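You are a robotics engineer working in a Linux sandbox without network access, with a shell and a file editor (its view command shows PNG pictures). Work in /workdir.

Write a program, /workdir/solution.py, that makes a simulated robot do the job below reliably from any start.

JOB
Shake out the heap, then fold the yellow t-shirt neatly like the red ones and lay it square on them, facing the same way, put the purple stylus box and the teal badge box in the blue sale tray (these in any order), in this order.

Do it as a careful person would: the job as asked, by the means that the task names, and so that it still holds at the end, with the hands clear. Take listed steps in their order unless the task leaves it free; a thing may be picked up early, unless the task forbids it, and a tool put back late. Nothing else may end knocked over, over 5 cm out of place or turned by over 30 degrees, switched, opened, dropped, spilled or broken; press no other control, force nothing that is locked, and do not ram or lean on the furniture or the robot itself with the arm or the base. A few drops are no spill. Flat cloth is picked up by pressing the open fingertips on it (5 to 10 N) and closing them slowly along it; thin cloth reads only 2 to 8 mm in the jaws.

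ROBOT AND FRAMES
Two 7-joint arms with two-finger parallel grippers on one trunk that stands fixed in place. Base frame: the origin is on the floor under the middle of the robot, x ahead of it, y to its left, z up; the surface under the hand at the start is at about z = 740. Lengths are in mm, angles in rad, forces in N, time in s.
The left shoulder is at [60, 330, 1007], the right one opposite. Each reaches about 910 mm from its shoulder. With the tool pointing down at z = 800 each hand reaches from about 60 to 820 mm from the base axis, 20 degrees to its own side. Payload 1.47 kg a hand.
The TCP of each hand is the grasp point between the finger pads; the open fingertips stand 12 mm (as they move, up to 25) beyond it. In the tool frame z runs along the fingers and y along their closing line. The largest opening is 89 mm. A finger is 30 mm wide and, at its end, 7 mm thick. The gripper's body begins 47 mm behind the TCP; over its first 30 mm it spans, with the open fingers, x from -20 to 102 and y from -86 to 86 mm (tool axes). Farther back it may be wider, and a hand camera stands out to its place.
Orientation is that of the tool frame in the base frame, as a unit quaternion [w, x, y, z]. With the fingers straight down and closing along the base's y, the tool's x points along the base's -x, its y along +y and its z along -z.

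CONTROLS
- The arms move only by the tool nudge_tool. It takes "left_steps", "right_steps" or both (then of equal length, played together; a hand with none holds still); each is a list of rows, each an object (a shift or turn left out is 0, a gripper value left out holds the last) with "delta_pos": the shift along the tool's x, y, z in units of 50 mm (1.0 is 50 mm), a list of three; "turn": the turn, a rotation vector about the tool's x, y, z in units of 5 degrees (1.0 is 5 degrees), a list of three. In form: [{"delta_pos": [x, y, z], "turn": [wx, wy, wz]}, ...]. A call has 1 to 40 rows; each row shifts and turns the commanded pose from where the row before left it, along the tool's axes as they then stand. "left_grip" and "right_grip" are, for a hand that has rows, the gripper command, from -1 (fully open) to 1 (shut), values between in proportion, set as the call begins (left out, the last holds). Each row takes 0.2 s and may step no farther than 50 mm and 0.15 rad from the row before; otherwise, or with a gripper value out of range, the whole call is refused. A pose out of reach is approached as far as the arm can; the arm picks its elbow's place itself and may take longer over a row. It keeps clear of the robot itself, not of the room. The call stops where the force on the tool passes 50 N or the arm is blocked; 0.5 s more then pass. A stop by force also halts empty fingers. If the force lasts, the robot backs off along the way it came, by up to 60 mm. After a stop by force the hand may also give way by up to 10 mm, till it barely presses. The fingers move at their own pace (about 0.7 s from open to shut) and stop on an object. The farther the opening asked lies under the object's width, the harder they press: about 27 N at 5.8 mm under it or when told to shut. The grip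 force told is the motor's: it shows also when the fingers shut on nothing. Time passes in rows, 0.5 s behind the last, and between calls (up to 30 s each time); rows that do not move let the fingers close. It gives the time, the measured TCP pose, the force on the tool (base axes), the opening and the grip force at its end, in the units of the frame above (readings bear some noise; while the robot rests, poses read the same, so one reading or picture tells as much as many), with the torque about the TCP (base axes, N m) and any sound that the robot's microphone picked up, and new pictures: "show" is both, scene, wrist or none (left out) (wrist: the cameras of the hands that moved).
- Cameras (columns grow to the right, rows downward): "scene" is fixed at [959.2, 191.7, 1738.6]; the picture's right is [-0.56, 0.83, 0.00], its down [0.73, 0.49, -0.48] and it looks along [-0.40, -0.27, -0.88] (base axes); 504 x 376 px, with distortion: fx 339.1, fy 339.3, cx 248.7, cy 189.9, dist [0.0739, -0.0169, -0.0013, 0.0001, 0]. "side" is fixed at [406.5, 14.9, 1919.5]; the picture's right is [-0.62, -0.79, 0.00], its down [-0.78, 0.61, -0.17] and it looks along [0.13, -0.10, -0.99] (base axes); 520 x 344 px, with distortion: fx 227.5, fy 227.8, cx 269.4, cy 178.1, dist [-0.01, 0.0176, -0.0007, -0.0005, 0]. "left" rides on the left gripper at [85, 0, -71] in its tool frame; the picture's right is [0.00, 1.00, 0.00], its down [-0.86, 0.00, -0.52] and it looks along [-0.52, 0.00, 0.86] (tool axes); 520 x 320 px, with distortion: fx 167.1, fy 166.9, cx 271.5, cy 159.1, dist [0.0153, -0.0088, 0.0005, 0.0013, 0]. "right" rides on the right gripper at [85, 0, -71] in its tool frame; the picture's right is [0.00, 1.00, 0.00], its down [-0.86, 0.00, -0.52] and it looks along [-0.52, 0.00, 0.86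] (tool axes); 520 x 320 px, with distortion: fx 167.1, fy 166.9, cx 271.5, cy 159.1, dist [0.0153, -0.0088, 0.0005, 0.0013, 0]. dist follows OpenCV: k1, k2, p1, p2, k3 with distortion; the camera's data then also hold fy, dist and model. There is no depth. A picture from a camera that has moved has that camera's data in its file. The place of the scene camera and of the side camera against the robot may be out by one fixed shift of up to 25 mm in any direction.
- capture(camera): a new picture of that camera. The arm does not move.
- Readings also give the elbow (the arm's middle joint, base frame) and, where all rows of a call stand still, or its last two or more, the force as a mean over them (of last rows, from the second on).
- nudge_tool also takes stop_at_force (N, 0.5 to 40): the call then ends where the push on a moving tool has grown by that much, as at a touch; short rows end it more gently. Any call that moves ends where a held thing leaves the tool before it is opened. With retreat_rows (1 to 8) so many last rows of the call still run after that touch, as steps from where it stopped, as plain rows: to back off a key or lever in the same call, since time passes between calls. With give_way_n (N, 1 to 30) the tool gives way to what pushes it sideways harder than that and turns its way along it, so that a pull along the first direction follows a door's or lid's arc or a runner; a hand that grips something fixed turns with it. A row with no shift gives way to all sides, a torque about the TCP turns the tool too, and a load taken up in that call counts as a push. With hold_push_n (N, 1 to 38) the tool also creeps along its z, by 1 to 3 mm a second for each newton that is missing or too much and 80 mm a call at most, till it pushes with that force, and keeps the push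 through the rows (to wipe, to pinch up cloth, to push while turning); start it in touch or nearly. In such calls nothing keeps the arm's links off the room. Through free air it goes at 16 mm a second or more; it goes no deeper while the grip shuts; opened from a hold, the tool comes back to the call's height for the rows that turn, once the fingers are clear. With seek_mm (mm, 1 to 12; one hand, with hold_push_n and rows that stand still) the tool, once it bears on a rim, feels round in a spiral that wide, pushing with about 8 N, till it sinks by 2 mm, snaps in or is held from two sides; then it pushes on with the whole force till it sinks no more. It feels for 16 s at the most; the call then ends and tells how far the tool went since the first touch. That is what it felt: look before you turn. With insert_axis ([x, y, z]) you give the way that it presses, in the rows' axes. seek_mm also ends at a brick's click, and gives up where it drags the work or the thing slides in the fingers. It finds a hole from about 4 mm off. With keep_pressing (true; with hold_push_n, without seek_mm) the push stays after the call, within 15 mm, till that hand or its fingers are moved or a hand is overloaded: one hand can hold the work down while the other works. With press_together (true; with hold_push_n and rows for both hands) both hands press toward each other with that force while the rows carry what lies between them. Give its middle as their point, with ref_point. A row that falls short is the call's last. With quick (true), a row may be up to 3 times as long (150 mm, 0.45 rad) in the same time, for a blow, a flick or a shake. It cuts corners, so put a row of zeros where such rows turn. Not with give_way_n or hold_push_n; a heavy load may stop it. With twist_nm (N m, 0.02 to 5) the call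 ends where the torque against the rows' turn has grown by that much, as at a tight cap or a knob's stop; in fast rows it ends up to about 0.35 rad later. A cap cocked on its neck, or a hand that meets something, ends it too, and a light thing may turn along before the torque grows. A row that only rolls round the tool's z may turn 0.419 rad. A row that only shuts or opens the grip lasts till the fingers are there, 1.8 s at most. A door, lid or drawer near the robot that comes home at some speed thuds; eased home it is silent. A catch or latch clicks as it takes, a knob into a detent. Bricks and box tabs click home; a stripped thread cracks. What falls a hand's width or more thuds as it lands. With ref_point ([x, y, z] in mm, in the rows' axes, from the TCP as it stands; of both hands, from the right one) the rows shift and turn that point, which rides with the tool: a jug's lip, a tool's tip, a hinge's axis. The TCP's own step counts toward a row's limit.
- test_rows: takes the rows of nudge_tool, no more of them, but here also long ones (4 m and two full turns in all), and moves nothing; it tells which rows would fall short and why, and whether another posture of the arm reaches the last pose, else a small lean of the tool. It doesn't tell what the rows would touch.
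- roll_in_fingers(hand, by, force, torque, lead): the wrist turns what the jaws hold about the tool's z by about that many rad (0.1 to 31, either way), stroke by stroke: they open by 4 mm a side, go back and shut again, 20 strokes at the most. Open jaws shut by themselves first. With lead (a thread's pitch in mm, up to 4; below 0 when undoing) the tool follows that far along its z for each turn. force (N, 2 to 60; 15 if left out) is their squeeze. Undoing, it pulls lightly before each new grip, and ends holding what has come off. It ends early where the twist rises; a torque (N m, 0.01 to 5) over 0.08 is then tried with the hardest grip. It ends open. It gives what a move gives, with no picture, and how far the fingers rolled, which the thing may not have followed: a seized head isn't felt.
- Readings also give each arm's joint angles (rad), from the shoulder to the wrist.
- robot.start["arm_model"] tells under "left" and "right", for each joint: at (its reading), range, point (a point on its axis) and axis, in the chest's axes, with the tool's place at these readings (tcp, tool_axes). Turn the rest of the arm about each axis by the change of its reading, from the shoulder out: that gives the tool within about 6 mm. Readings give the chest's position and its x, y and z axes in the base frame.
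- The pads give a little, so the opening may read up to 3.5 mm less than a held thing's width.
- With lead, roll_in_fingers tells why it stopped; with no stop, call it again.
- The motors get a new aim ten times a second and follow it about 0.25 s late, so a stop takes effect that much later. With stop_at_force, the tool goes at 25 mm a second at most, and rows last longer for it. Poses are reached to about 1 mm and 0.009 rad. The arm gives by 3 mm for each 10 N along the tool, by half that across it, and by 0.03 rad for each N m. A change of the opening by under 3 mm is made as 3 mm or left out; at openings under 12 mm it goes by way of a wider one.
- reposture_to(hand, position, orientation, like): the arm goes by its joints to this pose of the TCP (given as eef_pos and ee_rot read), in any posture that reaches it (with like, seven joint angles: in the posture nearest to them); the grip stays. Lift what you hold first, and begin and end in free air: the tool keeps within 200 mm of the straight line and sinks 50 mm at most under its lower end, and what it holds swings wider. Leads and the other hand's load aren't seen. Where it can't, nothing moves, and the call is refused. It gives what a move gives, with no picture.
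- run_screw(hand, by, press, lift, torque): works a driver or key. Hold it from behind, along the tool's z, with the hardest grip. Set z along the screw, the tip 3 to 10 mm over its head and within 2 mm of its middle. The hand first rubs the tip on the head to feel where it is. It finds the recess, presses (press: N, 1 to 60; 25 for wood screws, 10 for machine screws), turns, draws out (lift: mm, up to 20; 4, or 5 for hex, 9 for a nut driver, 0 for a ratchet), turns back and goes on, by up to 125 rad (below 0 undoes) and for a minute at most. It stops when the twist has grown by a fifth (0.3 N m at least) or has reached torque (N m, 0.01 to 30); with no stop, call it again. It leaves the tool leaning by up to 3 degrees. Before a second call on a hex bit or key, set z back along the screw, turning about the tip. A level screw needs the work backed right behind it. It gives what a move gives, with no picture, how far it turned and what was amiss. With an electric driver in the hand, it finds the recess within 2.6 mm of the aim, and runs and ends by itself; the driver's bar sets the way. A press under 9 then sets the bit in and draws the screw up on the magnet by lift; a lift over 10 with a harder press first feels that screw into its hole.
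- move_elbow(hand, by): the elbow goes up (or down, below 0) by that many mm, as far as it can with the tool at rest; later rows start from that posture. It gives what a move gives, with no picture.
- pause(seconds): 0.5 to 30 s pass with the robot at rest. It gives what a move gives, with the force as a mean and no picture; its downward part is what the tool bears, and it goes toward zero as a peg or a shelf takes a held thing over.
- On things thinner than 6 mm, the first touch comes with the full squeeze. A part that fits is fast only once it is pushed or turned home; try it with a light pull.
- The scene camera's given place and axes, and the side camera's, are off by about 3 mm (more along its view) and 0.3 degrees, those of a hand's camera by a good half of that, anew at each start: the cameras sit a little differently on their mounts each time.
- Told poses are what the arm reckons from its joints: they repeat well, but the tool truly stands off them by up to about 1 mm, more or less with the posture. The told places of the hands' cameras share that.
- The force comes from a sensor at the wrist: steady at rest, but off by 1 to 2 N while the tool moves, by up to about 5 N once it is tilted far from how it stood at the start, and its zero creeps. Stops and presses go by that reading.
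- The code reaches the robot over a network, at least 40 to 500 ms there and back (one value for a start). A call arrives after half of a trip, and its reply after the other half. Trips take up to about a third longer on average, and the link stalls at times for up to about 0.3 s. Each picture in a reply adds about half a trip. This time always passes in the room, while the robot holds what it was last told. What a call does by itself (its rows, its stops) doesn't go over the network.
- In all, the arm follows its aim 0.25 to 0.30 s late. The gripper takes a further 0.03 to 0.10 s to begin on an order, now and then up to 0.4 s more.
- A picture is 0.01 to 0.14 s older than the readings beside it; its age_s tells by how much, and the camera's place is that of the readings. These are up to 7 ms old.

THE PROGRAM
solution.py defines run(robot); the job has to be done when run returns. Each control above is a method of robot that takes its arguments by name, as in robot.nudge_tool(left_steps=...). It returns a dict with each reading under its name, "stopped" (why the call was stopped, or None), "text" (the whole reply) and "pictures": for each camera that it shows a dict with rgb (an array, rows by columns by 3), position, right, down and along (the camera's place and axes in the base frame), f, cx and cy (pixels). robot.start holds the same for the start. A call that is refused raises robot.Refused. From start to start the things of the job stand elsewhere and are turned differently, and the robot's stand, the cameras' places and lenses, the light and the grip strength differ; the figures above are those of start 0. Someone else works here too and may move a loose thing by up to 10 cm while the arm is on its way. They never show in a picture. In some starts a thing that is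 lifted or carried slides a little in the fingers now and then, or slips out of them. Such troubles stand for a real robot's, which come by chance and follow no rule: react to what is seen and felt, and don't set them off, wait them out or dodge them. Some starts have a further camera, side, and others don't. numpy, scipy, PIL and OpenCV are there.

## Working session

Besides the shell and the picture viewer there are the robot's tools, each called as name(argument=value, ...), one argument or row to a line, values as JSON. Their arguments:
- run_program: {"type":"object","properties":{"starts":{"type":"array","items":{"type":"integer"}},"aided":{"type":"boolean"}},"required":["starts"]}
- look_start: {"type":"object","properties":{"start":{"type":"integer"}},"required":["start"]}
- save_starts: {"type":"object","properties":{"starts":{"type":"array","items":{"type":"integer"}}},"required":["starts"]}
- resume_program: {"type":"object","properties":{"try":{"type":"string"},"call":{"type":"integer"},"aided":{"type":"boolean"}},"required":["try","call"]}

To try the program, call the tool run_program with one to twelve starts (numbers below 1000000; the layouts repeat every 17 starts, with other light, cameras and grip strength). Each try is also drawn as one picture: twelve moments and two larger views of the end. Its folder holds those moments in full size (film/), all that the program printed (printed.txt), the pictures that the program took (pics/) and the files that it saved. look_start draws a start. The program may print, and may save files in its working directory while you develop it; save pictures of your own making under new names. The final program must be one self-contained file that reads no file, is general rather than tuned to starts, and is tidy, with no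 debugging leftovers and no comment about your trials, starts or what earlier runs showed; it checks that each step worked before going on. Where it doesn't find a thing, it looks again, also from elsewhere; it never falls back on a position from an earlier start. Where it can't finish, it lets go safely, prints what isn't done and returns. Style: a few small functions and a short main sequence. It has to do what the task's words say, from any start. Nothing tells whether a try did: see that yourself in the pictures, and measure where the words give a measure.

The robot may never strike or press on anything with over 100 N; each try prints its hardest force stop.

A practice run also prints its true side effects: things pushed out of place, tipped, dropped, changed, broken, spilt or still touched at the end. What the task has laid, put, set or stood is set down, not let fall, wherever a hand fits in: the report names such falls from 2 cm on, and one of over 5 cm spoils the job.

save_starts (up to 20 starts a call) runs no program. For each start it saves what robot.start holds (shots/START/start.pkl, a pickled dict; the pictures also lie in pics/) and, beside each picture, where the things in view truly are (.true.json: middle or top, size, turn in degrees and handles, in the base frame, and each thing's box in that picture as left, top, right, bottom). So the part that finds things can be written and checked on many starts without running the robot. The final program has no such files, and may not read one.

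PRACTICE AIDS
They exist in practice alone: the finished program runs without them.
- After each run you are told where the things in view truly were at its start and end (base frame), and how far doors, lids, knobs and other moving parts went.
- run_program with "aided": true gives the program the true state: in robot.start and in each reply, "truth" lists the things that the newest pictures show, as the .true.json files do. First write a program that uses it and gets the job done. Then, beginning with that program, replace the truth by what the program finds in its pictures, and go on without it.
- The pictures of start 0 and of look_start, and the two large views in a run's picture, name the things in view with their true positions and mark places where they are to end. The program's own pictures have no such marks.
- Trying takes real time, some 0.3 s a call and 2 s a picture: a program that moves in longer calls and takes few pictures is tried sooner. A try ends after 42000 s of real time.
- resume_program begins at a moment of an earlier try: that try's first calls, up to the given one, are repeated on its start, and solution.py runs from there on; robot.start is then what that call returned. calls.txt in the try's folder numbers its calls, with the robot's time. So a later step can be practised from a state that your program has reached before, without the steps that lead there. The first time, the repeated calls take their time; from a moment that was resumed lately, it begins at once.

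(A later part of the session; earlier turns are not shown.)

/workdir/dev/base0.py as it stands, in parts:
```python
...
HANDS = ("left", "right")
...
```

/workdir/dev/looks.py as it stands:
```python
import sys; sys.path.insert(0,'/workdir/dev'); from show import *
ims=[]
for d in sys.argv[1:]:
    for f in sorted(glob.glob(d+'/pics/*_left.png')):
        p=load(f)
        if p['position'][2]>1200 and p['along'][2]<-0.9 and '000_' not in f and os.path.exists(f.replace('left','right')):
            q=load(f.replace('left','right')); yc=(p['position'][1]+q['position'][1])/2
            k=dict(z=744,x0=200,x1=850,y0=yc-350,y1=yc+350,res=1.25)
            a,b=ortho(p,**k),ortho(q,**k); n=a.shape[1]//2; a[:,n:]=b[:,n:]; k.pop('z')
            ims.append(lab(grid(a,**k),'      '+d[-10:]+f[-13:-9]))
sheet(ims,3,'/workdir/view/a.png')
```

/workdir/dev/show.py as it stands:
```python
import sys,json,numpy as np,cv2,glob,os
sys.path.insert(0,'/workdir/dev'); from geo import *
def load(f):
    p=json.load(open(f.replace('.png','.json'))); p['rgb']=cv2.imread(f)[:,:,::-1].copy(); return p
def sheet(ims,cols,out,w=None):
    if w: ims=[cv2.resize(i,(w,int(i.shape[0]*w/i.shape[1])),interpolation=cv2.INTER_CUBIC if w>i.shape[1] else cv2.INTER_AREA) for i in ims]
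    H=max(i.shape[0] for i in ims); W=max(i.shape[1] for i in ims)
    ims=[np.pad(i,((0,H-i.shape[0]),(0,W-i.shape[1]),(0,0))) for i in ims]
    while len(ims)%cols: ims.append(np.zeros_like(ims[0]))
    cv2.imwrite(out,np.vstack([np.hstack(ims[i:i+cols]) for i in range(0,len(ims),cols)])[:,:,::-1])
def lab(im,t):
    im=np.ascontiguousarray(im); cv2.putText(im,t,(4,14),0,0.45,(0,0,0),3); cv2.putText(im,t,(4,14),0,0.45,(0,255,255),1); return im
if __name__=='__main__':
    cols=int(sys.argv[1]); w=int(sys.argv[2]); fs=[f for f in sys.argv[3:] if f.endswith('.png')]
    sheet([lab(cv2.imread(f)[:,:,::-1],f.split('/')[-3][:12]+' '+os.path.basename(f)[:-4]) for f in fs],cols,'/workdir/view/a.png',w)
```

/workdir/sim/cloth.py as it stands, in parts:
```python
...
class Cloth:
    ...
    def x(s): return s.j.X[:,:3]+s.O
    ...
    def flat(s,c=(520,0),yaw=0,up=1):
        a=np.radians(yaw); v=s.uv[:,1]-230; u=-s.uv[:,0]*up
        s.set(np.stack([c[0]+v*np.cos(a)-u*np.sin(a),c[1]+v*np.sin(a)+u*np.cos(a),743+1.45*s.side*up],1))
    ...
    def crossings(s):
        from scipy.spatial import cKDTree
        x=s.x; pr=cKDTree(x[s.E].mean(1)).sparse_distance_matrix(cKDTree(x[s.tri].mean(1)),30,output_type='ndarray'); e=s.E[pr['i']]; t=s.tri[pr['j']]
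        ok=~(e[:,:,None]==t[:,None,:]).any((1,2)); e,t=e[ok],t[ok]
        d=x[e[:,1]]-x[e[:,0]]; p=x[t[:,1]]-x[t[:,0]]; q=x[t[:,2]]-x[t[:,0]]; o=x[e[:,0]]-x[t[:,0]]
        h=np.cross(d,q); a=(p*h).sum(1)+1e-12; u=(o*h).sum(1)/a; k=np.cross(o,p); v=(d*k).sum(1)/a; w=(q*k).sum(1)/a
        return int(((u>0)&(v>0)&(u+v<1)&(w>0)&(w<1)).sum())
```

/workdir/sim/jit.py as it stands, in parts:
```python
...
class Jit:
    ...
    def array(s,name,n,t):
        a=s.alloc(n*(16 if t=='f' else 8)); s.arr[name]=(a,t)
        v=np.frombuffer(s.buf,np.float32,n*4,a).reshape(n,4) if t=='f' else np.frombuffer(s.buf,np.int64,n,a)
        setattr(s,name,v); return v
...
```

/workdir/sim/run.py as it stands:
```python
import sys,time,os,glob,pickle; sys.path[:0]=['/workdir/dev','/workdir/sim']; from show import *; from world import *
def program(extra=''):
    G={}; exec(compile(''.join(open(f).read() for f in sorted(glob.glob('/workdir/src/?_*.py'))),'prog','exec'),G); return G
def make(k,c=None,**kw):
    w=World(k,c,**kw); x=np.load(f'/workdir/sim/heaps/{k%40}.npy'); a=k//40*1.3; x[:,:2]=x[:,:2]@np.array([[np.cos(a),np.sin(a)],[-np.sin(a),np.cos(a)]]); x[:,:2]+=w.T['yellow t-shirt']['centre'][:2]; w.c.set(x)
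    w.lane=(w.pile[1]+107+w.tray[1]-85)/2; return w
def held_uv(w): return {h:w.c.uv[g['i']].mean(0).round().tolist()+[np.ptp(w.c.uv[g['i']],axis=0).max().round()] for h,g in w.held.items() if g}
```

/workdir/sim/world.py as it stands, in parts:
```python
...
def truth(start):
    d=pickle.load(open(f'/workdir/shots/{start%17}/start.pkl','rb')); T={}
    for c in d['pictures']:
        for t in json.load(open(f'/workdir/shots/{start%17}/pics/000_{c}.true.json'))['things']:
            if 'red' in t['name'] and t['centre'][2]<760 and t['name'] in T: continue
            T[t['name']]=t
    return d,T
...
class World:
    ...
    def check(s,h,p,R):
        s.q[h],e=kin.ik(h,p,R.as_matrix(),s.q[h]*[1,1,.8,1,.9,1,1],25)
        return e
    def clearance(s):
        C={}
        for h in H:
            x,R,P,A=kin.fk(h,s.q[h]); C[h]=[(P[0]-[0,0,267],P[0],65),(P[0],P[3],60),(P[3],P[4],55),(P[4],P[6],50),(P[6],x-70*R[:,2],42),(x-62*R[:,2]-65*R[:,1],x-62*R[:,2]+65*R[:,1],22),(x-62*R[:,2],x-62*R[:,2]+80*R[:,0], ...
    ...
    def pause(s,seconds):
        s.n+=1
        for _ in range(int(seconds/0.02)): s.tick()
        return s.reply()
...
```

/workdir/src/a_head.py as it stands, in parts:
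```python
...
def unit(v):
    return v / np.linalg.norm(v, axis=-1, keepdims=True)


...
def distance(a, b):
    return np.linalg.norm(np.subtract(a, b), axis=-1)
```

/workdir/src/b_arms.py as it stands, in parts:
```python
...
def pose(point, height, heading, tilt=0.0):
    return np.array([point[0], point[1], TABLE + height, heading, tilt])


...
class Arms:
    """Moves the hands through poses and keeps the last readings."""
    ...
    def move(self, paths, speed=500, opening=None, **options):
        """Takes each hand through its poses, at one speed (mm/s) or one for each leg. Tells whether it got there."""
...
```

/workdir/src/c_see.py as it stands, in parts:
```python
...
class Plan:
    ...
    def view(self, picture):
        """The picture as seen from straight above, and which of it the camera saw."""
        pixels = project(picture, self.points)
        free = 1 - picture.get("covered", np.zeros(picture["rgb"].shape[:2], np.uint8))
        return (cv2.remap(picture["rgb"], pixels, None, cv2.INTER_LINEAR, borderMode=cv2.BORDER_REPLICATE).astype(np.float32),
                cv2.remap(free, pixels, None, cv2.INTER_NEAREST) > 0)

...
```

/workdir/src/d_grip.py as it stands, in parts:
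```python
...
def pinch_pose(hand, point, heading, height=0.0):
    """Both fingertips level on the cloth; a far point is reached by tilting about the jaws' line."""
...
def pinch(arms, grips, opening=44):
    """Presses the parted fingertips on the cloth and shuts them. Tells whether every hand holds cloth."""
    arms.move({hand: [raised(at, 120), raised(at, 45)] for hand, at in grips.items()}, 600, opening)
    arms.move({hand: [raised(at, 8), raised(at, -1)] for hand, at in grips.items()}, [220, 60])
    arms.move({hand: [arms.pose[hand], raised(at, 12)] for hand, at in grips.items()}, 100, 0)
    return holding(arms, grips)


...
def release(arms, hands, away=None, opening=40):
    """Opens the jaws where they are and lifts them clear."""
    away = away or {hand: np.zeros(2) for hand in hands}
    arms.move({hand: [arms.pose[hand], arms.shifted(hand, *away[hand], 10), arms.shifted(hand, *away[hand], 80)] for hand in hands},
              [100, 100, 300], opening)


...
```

View /workdir/view/a.png

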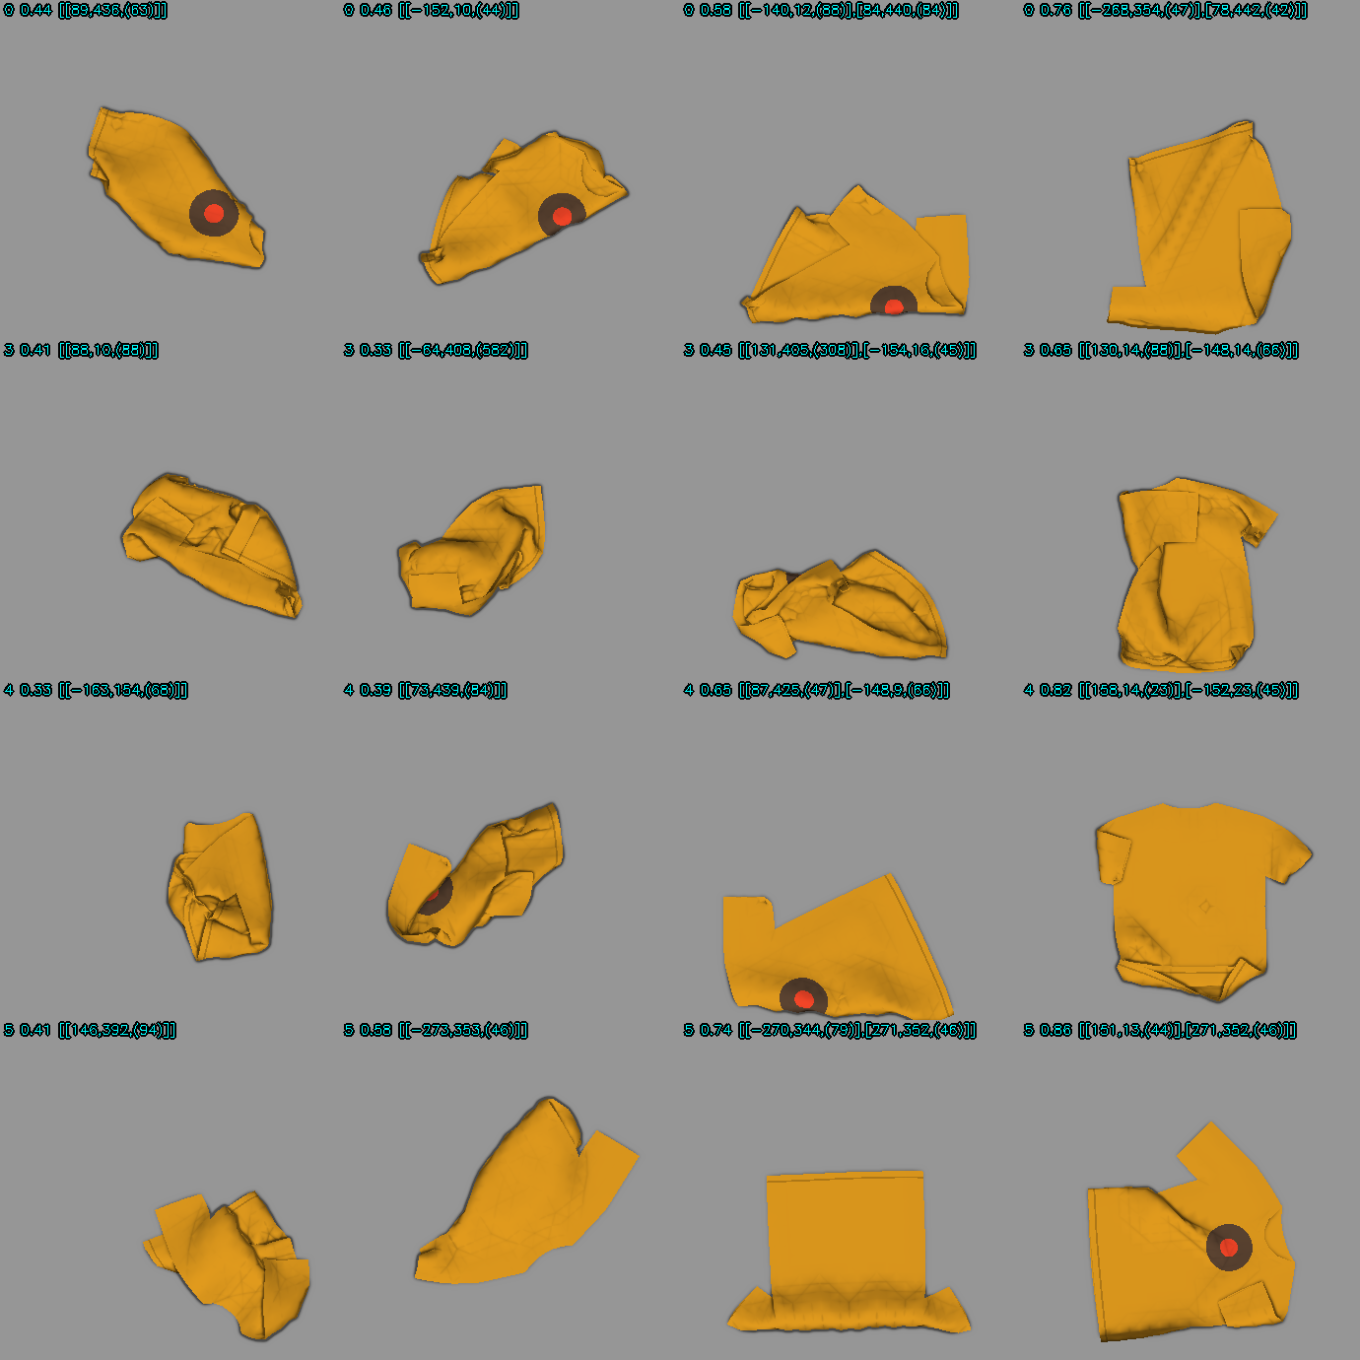

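```bash
cd /workdir; python3 dev/looks.py runs/004* runs/005*; cat runs/005_start1/calls.txt | cut -c1-150 | tail -32; python3 - <<'E'
import sys; sys.path[:0]=['sim','dev']
from world import *
for k in range(17):
    d,T=truth(k); r=T['folded red t-shirt']; c=np.array(r['centre']); y=T['sale tray']['top']; h=T['yellow t-shirt']['centre']
    far=np.array([c[0]+115,c[1]+85,781+225]); near=np.array([c[0]-105,c[1]+85,790])
    print(k,c.round(),r.get('turn'),'L far',round(np.linalg.norm(far-[60,330,1007])),'near',round(np.linalg.norm(near-[60,330,1007])),'xe',round(y[0]-440),'lane',round(c[1]+107),round(y[1]-85),'heap',np.round(h))
print(T['folded red t-shirt'],T['yellow t-shirt'])
E
```

```text
13 38.1 s nudge_tool
14 40.3 s nudge_tool
15 42.5 s nudge_tool
16 45.2 s nudge_tool
17 48.0 s nudge_tool
18 50.2 s nudge_tool
19 52.9 s nudge_tool
20 55.0 s nudge_tool
21 56.8 s nudge_tool
22 63.0 s nudge_tool
23 65.4 s nudge_tool
24 67.1 s nudge_tool
25 69.3 s nudge_tool
26 72.0 s nudge_tool
27 74.0 s nudge_tool
28 76.2 s nudge_tool
29 78.2 s nudge_tool
30 79.5 s nudge_tool
31 85.2 s nudge_tool
32 87.4 s nudge_tool
33 90.5 s nudge_tool
34 92.5 s nudge_tool
35 95.0 s nudge_tool
36 95.4 s capture
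37 97.5 s nudge_tool
38 99.2 s nudge_tool
39 101.0 s nudge_tool
40 103.1 s nudge_tool
41 106.0 s nudge_tool
42 108.9 s nudge_tool
43 111.1 s nudge_tool
44 111.5 s capture
0 [ 406. -524.  771.] None L far 897 near 835 xe 236 lane -417 169 heap [ 711. -528.  775.]
1 [ 395. -360.  771.] None L far 754 near 683 xe 245 lane -253 320 heap [ 751. -399.  775.]
2 [ 462. -362.  771.] None L far 797 near 710 xe 283 lane -255 335 heap [ 781. -376.  775.]
3 [ 357. -535.  771.] None L far 882 near 832 xe 189 lane -428 187 heap [ 673. -539.  775.]
4 [ 341. -504.  771.] None L far 847 near 799 xe 198 lane -397 192 heap [ 675. -559.  775.]
5 [ 393. -370.  771.] None L far 761 near 691 xe 230 lane -263 349 heap [ 710. -351.  775.]
6 [ 442. -417.  771.] None L far 828 near 750 xe 295 lane -310 270 heap [ 790. -454.  775.]
7 [ 461. -392.  771.] None L far 820 near 735 xe 280 lane -285 334 heap [ 777. -361.  775.]
8 [ 449. -447.  771.] None L far 856 near 779 xe 279 lane -340 299 heap [ 753. -395.  775.]
9 [ 406. -388.  771.] None L far 783 near 711 xe 245 lane -281 320 heap [ 721. -350.  775.]
10 [ 402. -364.  771.] None L far 761 near 689 xe 245 lane -257 320 heap [ 725. -372.  775.]
11 [ 344. -543.  771.] None L far 883 near 837 xe 193 lane -436 179 heap [ 695. -541.  775.]
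12 [ 407. -409.  771.] None L far 801 near 730 xe 247 lane -302 279 heap [ 729. -388.  775.]
13 [ 455. -318.  771.] None L far 760 near 669 xe 294 lane -211 384 heap [ 783. -328.  775.]
14 [ 452. -320.  771.] None L far 759 near 670 xe 290 lane -213 381 heap [ 775. -324.  775.]
15 [ 412. -330.  771.] None L far 741 near 662 xe 235 lane -223 395 heap [ 751. -345.  775.]
16 [ 402. -331.  771.] None L far 735 near 660 xe 229 lane -224 363 heap [ 750. -332.  775.]
{'name': 'folded red t-shirt', 'centre': [402.0, -331.0, 771.0], 'size': [215.0, 244.0, 21.0], 'yaw': -81.0, 'tilt': 0, 'foot_top_z': [761.0, 781.0], 'box': [180, 58, 245, 128]} {'name': 'yellow t-shirt', 'centre': [750.0, -332.0, 775.0], 'corners': [[764.0, -239.0, 750.0], [627.0, -297.0, 744.0], [751.0, -436.0, 746.0], [867.0, -364.0, 747.0]], 'top_z': 868.0, 'own_corners': [[672.0, -350.0, 742.0], [740.0, -311.0, 741.0], [794.0, -422.0, 741.0], [672.0, -278.0, 743.0]], 'lies_open': 0.18, 'neck': [854.0, -356.0, 742.0], 'box': [127, 134, 184, 179]}
```

View /workdir/view/a.png

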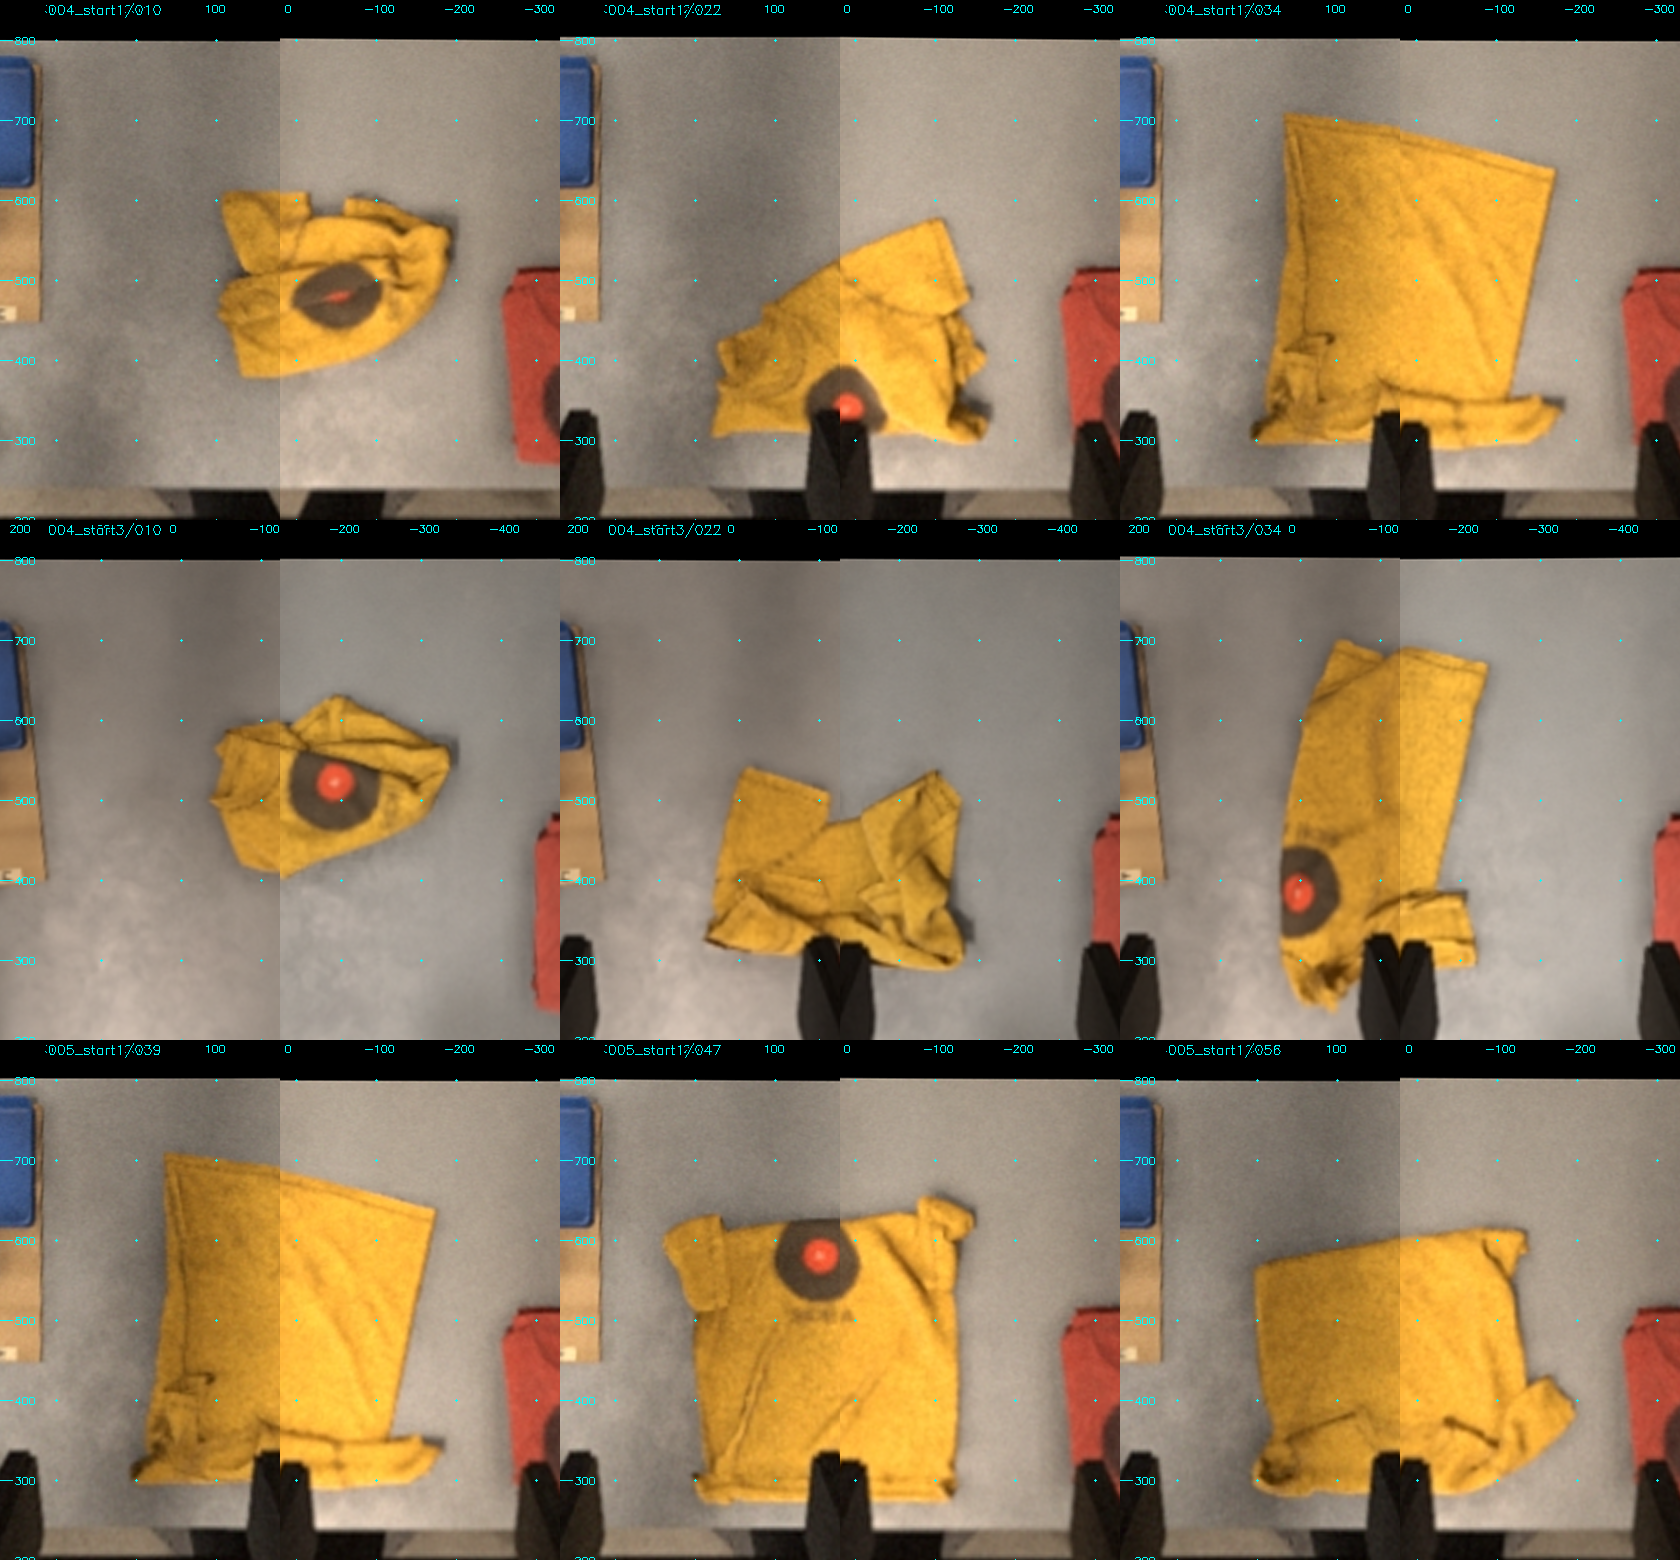

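```bash
cd /workdir; python3 - <<'E'
import re
s=open('sim/world.py').read()
s=s.replace("""        s.q[h],e=kin.ik(h,p,R.as_matrix(),s.q[h]*[1,1,.8,1,.9,1,1],25)
        return e""","""        s.q[h],e=kin.ik(h,p,R.as_matrix(),s.q[h]*[1,1,.8,1,.9,1,1],25)
        if e>2:
            q=s.q[h]*[1,1,.3,1,.3,1,1]; q[3]=max(q[3],1.2); q,e2=kin.ik(h,p,R.as_matrix(),q,80)
            if e2<e: s.q[h],e=q,e2
        return e""")
open('sim/world.py','w').write(s)
E
python3 -c "
import sys; sys.path.insert(0,'dev'); import kin,numpy as np
print(np.array(kin.M['left']['range']).round(2).tolist()); print(kin.fk('left',[0,-0.3,0,2.11,0,1.33,0])[0], kin.fk('left',[0,-0.3,0,2.11,0,1.33,0])[2].round())"
cat > sim/t4.py <<'E'
from run import *
G=program(); globals().update({k:v for k,v in G.items() if k[0]!='_'})
k=int(sys.argv[1]); far=int(sys.argv[2]); two=int(sys.argv[3])
c=Cloth(drag=0.002,ndamp=0.5); ims=[]
w=make(k,c); arms=Arms(w); lane=w.lane
c.flat((w.xe+250,lane),0 if far>0 else 180,-1); w.calm=0; w.pause(1)
up=np.array([far,0.]); o=np.array([w.xe+250,lane])-230*up
P=lambda u,v:o+u*np.array([0,1.])+v*up
def snap(t='',at=None): w.pause(0.5); ims.append(lab(c.view(c=at or (w.xe+250,lane),res=1.3,half=290),t+f' top {c.x[:,2].max():.0f} '+str(np.ptp(c.x,axis=0).round())))
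def arc(a,b,h,end,n=5):
    out=[]
    for t in np.linspace(0,1,n+1)[1:]:
        p=a+(b-a)*t; p[2]=TABLE+12+(end-12)*t+h*np.sin(np.pi*t)**0.8; out.append(p)
    return out
def fold(picks,end=14):
    grips={h:pinch_pose(h,a,hd) for h,(a,b,hd) in picks.items()}
    print(pinch(arms,grips),held_uv(w))
    arms.move({h:arc(grips[h],pose(b,0,*grips[h][3:]),0.36*distance(a,b),end) for h,(a,b,hd) in picks.items()},220)
    release(arms,list(picks),{h:40*unit(b-a) for h,(a,b,hd) in picks.items()})
F=100
for s in (1,-1):
    same,other=('left','right')[::s]
    ch,hh=(same,other) if far>0 else (other,same)
    fold({ch:(P(s*272,345),P(s*(2*F-272+8),345),0),hh:(P(s*166,22),P(s*(2*F-166+8),22),0)}); snap()
    arms.move({h:pose([450,lane+200*SIDE[h]],250,0) for h in HANDS})
fold({h:(P(SIDE[h]*78,10),P(SIDE[h]*78,440),90*SIDE[h]) for h in HANDS},24); snap()
arms.move({h:pose([450,lane+200*SIDE[h]],250,0) for h in HANDS})
e=c.x[:,0].min()+10 if far>0 else c.x[:,0].max()-10
px,py=w.pile
if two:
    g={'left':pose([e,lane+78],6,-90,30),'right':pose([e,lane-78],0,-90)}
    print(pinch(arms,g,56),held_uv(w))
    st=lambda x,y,z:{h:pose([x,y+78*SIDE[h]],z,*g[h][3:]) for h in HANDS}
    S=[st(e-60,lane,120),st(e-160,lane,250),st(e-160,lane-30,310),st(px+115,py,310),st(px+115,py,310),st(px+115,py,262),st(px+20,py,190),st(px-60,py,110),st(px-102,py,62)]
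    for i,s in enumerate(S):
        arms.move({h:s[h] for h in HANDS},250)
        if i==4: ims.append(lab(c.view('front',c=(px,py),res=1.3,half=290),'hang')); ims.append(lab(c.view(c=(px,py),res=1.3,half=290),'hang'))
    release(arms,HANDS,{h:np.array([-30,0]) for h in HANDS})
else:
    arms.move({'left':pose([450,330],250,0)})
    g=pose([e,lane],0,90 if far>0 else -90); print(pinch(arms,{'right':g},56),held_uv(w))
    S=[pose([e+60*far,lane],120,g[3]),pose([e+160*far,lane],250,g[3]),pose([e+160*far,lane],310,g[3]),pose([px+115,py],310,-90),pose([px+115,py],310,-90),pose([px+115,py],262,-90),pose([px+20,py],190,-90),pose([px-60,py],110,-90),pose([px-102,py],62,-90)]
    for i,s in enumerate(S):
        arms.move({'right':s},250)
        if i==4: ims.append(lab(c.view('front',c=(px,py),res=1.3,half=290),'hang')); ims.append(lab(c.view(c=(px,py),res=1.3,half=290),'hang'))
    release(arms,['right'],{'right':np.array([-30,0])})
snap('',(px,py)); print(w.awake,c.crossings())
pickle.dump(ims,open(f'/tmp/f{far}{two}.pk','wb'))
E
cd sim; export OMP_NUM_THREADS=1 OPENBLAS_NUM_THREADS=1; (python3 t4.py 1 1 0 > /tmp/a.txt 2>&1 & python3 t4.py 0 -1 1 > /tmp/b.txt 2>&1; wait); cat /tmp/a.txt /tmp/b.txt; cd ..; python3 -c "
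import sys,pickle; sys.path.insert(0,'dev'); from show import *
sheet(pickle.load(open('/tmp/f10.pk','rb'))+pickle.load(open('/tmp/f-11.pk','rb')),6,'view/a.png',300)"
```

```text
[[-3.05, 3.05], [-2.02, 2.06], [-3.05, 3.05], [-0.05, 3.16], [-3.05, 3.05], [-1.66, 3.11], [-3.05, 3.05]]
[ 451.03228876  330.00914181 1049.83161314] [[  60.  330. 1007.]
 [  60.  330. 1007.]
 [ -27.  330. 1287.]
 [  24.  330. 1302.]
 [ 375.  330. 1297.]
 [ 375.  330. 1297.]
 [ 451.  330. 1200.]]
True {'left': [270.0, 346.0, np.float64(45.0)], 'right': [161.0, 23.0, np.float64(45.0)]}
True {'left': [-161.0, 23.0, np.float64(45.0)], 'right': [-276.0, 350.0, np.float64(28.0)]}
True {'left': [77.0, 23.0, np.float64(45.0)], 'right': [-84.0, 11.0, np.float64(88.0)]}
True {'right': [36.0, 263.0, np.float64(421.0)]}
38.160000000000366 453
True {'left': [-161.0, 23.0, np.float64(45.0)], 'right': [-267.0, 344.0, np.float64(36.0)]}
True {'left': [285.0, 348.0, np.float64(33.0)], 'right': [161.0, 23.0, np.float64(45.0)]}
True {'left': [-84.0, 26.0, np.float64(45.0)], 'right': [91.0, 10.0, np.float64(88.0)]}
True {'left': [-87.0, 273.0, np.float64(95.0)], 'right': [79.0, 263.0, np.float64(407.0)]}
!! call 31 right pulls [-3. 24.  0.]
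!! call 32 right pulls [-3. 24.  0.]
!! call 33 right pulls [-2. 22.  1.]
42.200000000001 239
```

View /workdir/view/a.png

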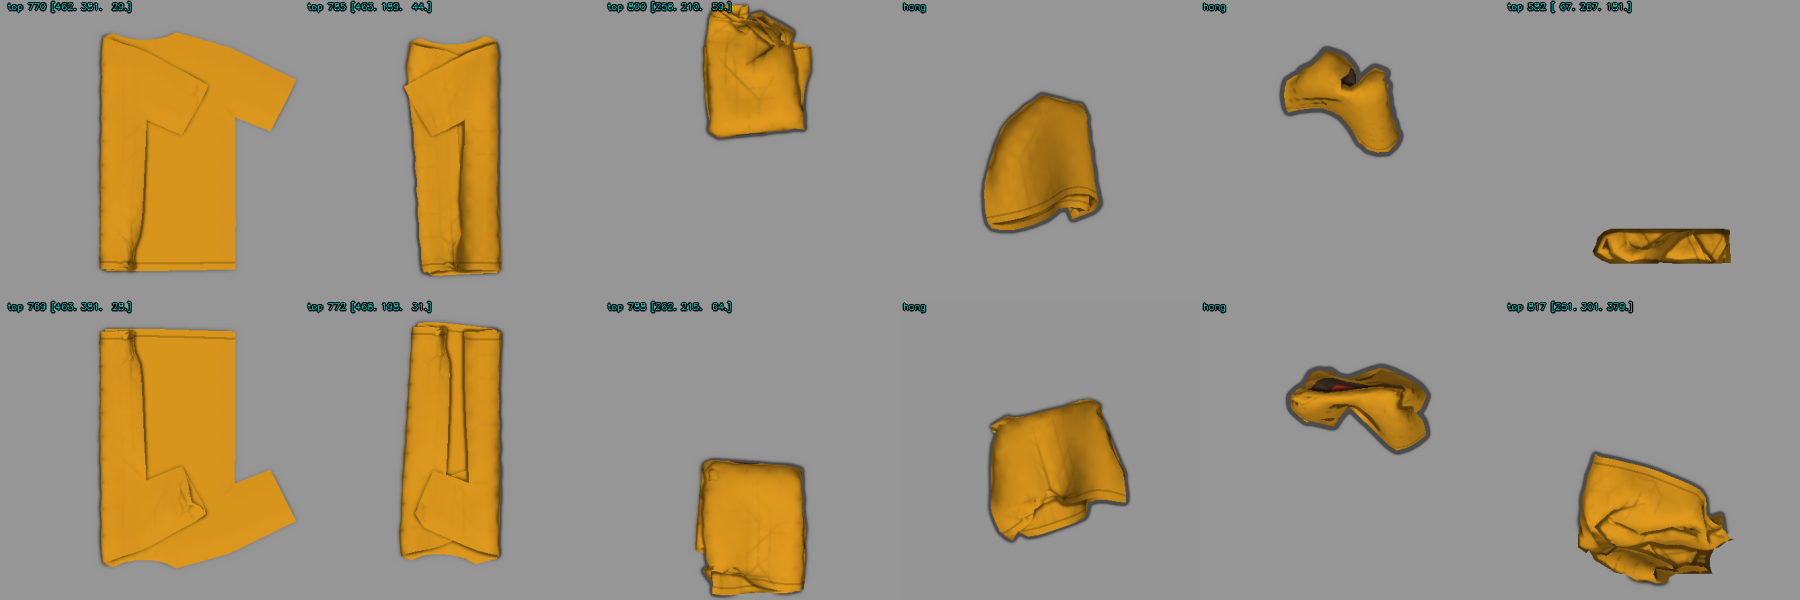

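```bash
cd /workdir; python3 dev/show.py 2 760 shots/3/pics/000_scene.png shots/3/pics/000_side.png shots/11/pics/000_scene.png shots/6/pics/000_scene.png
```

```text
(no output)
```

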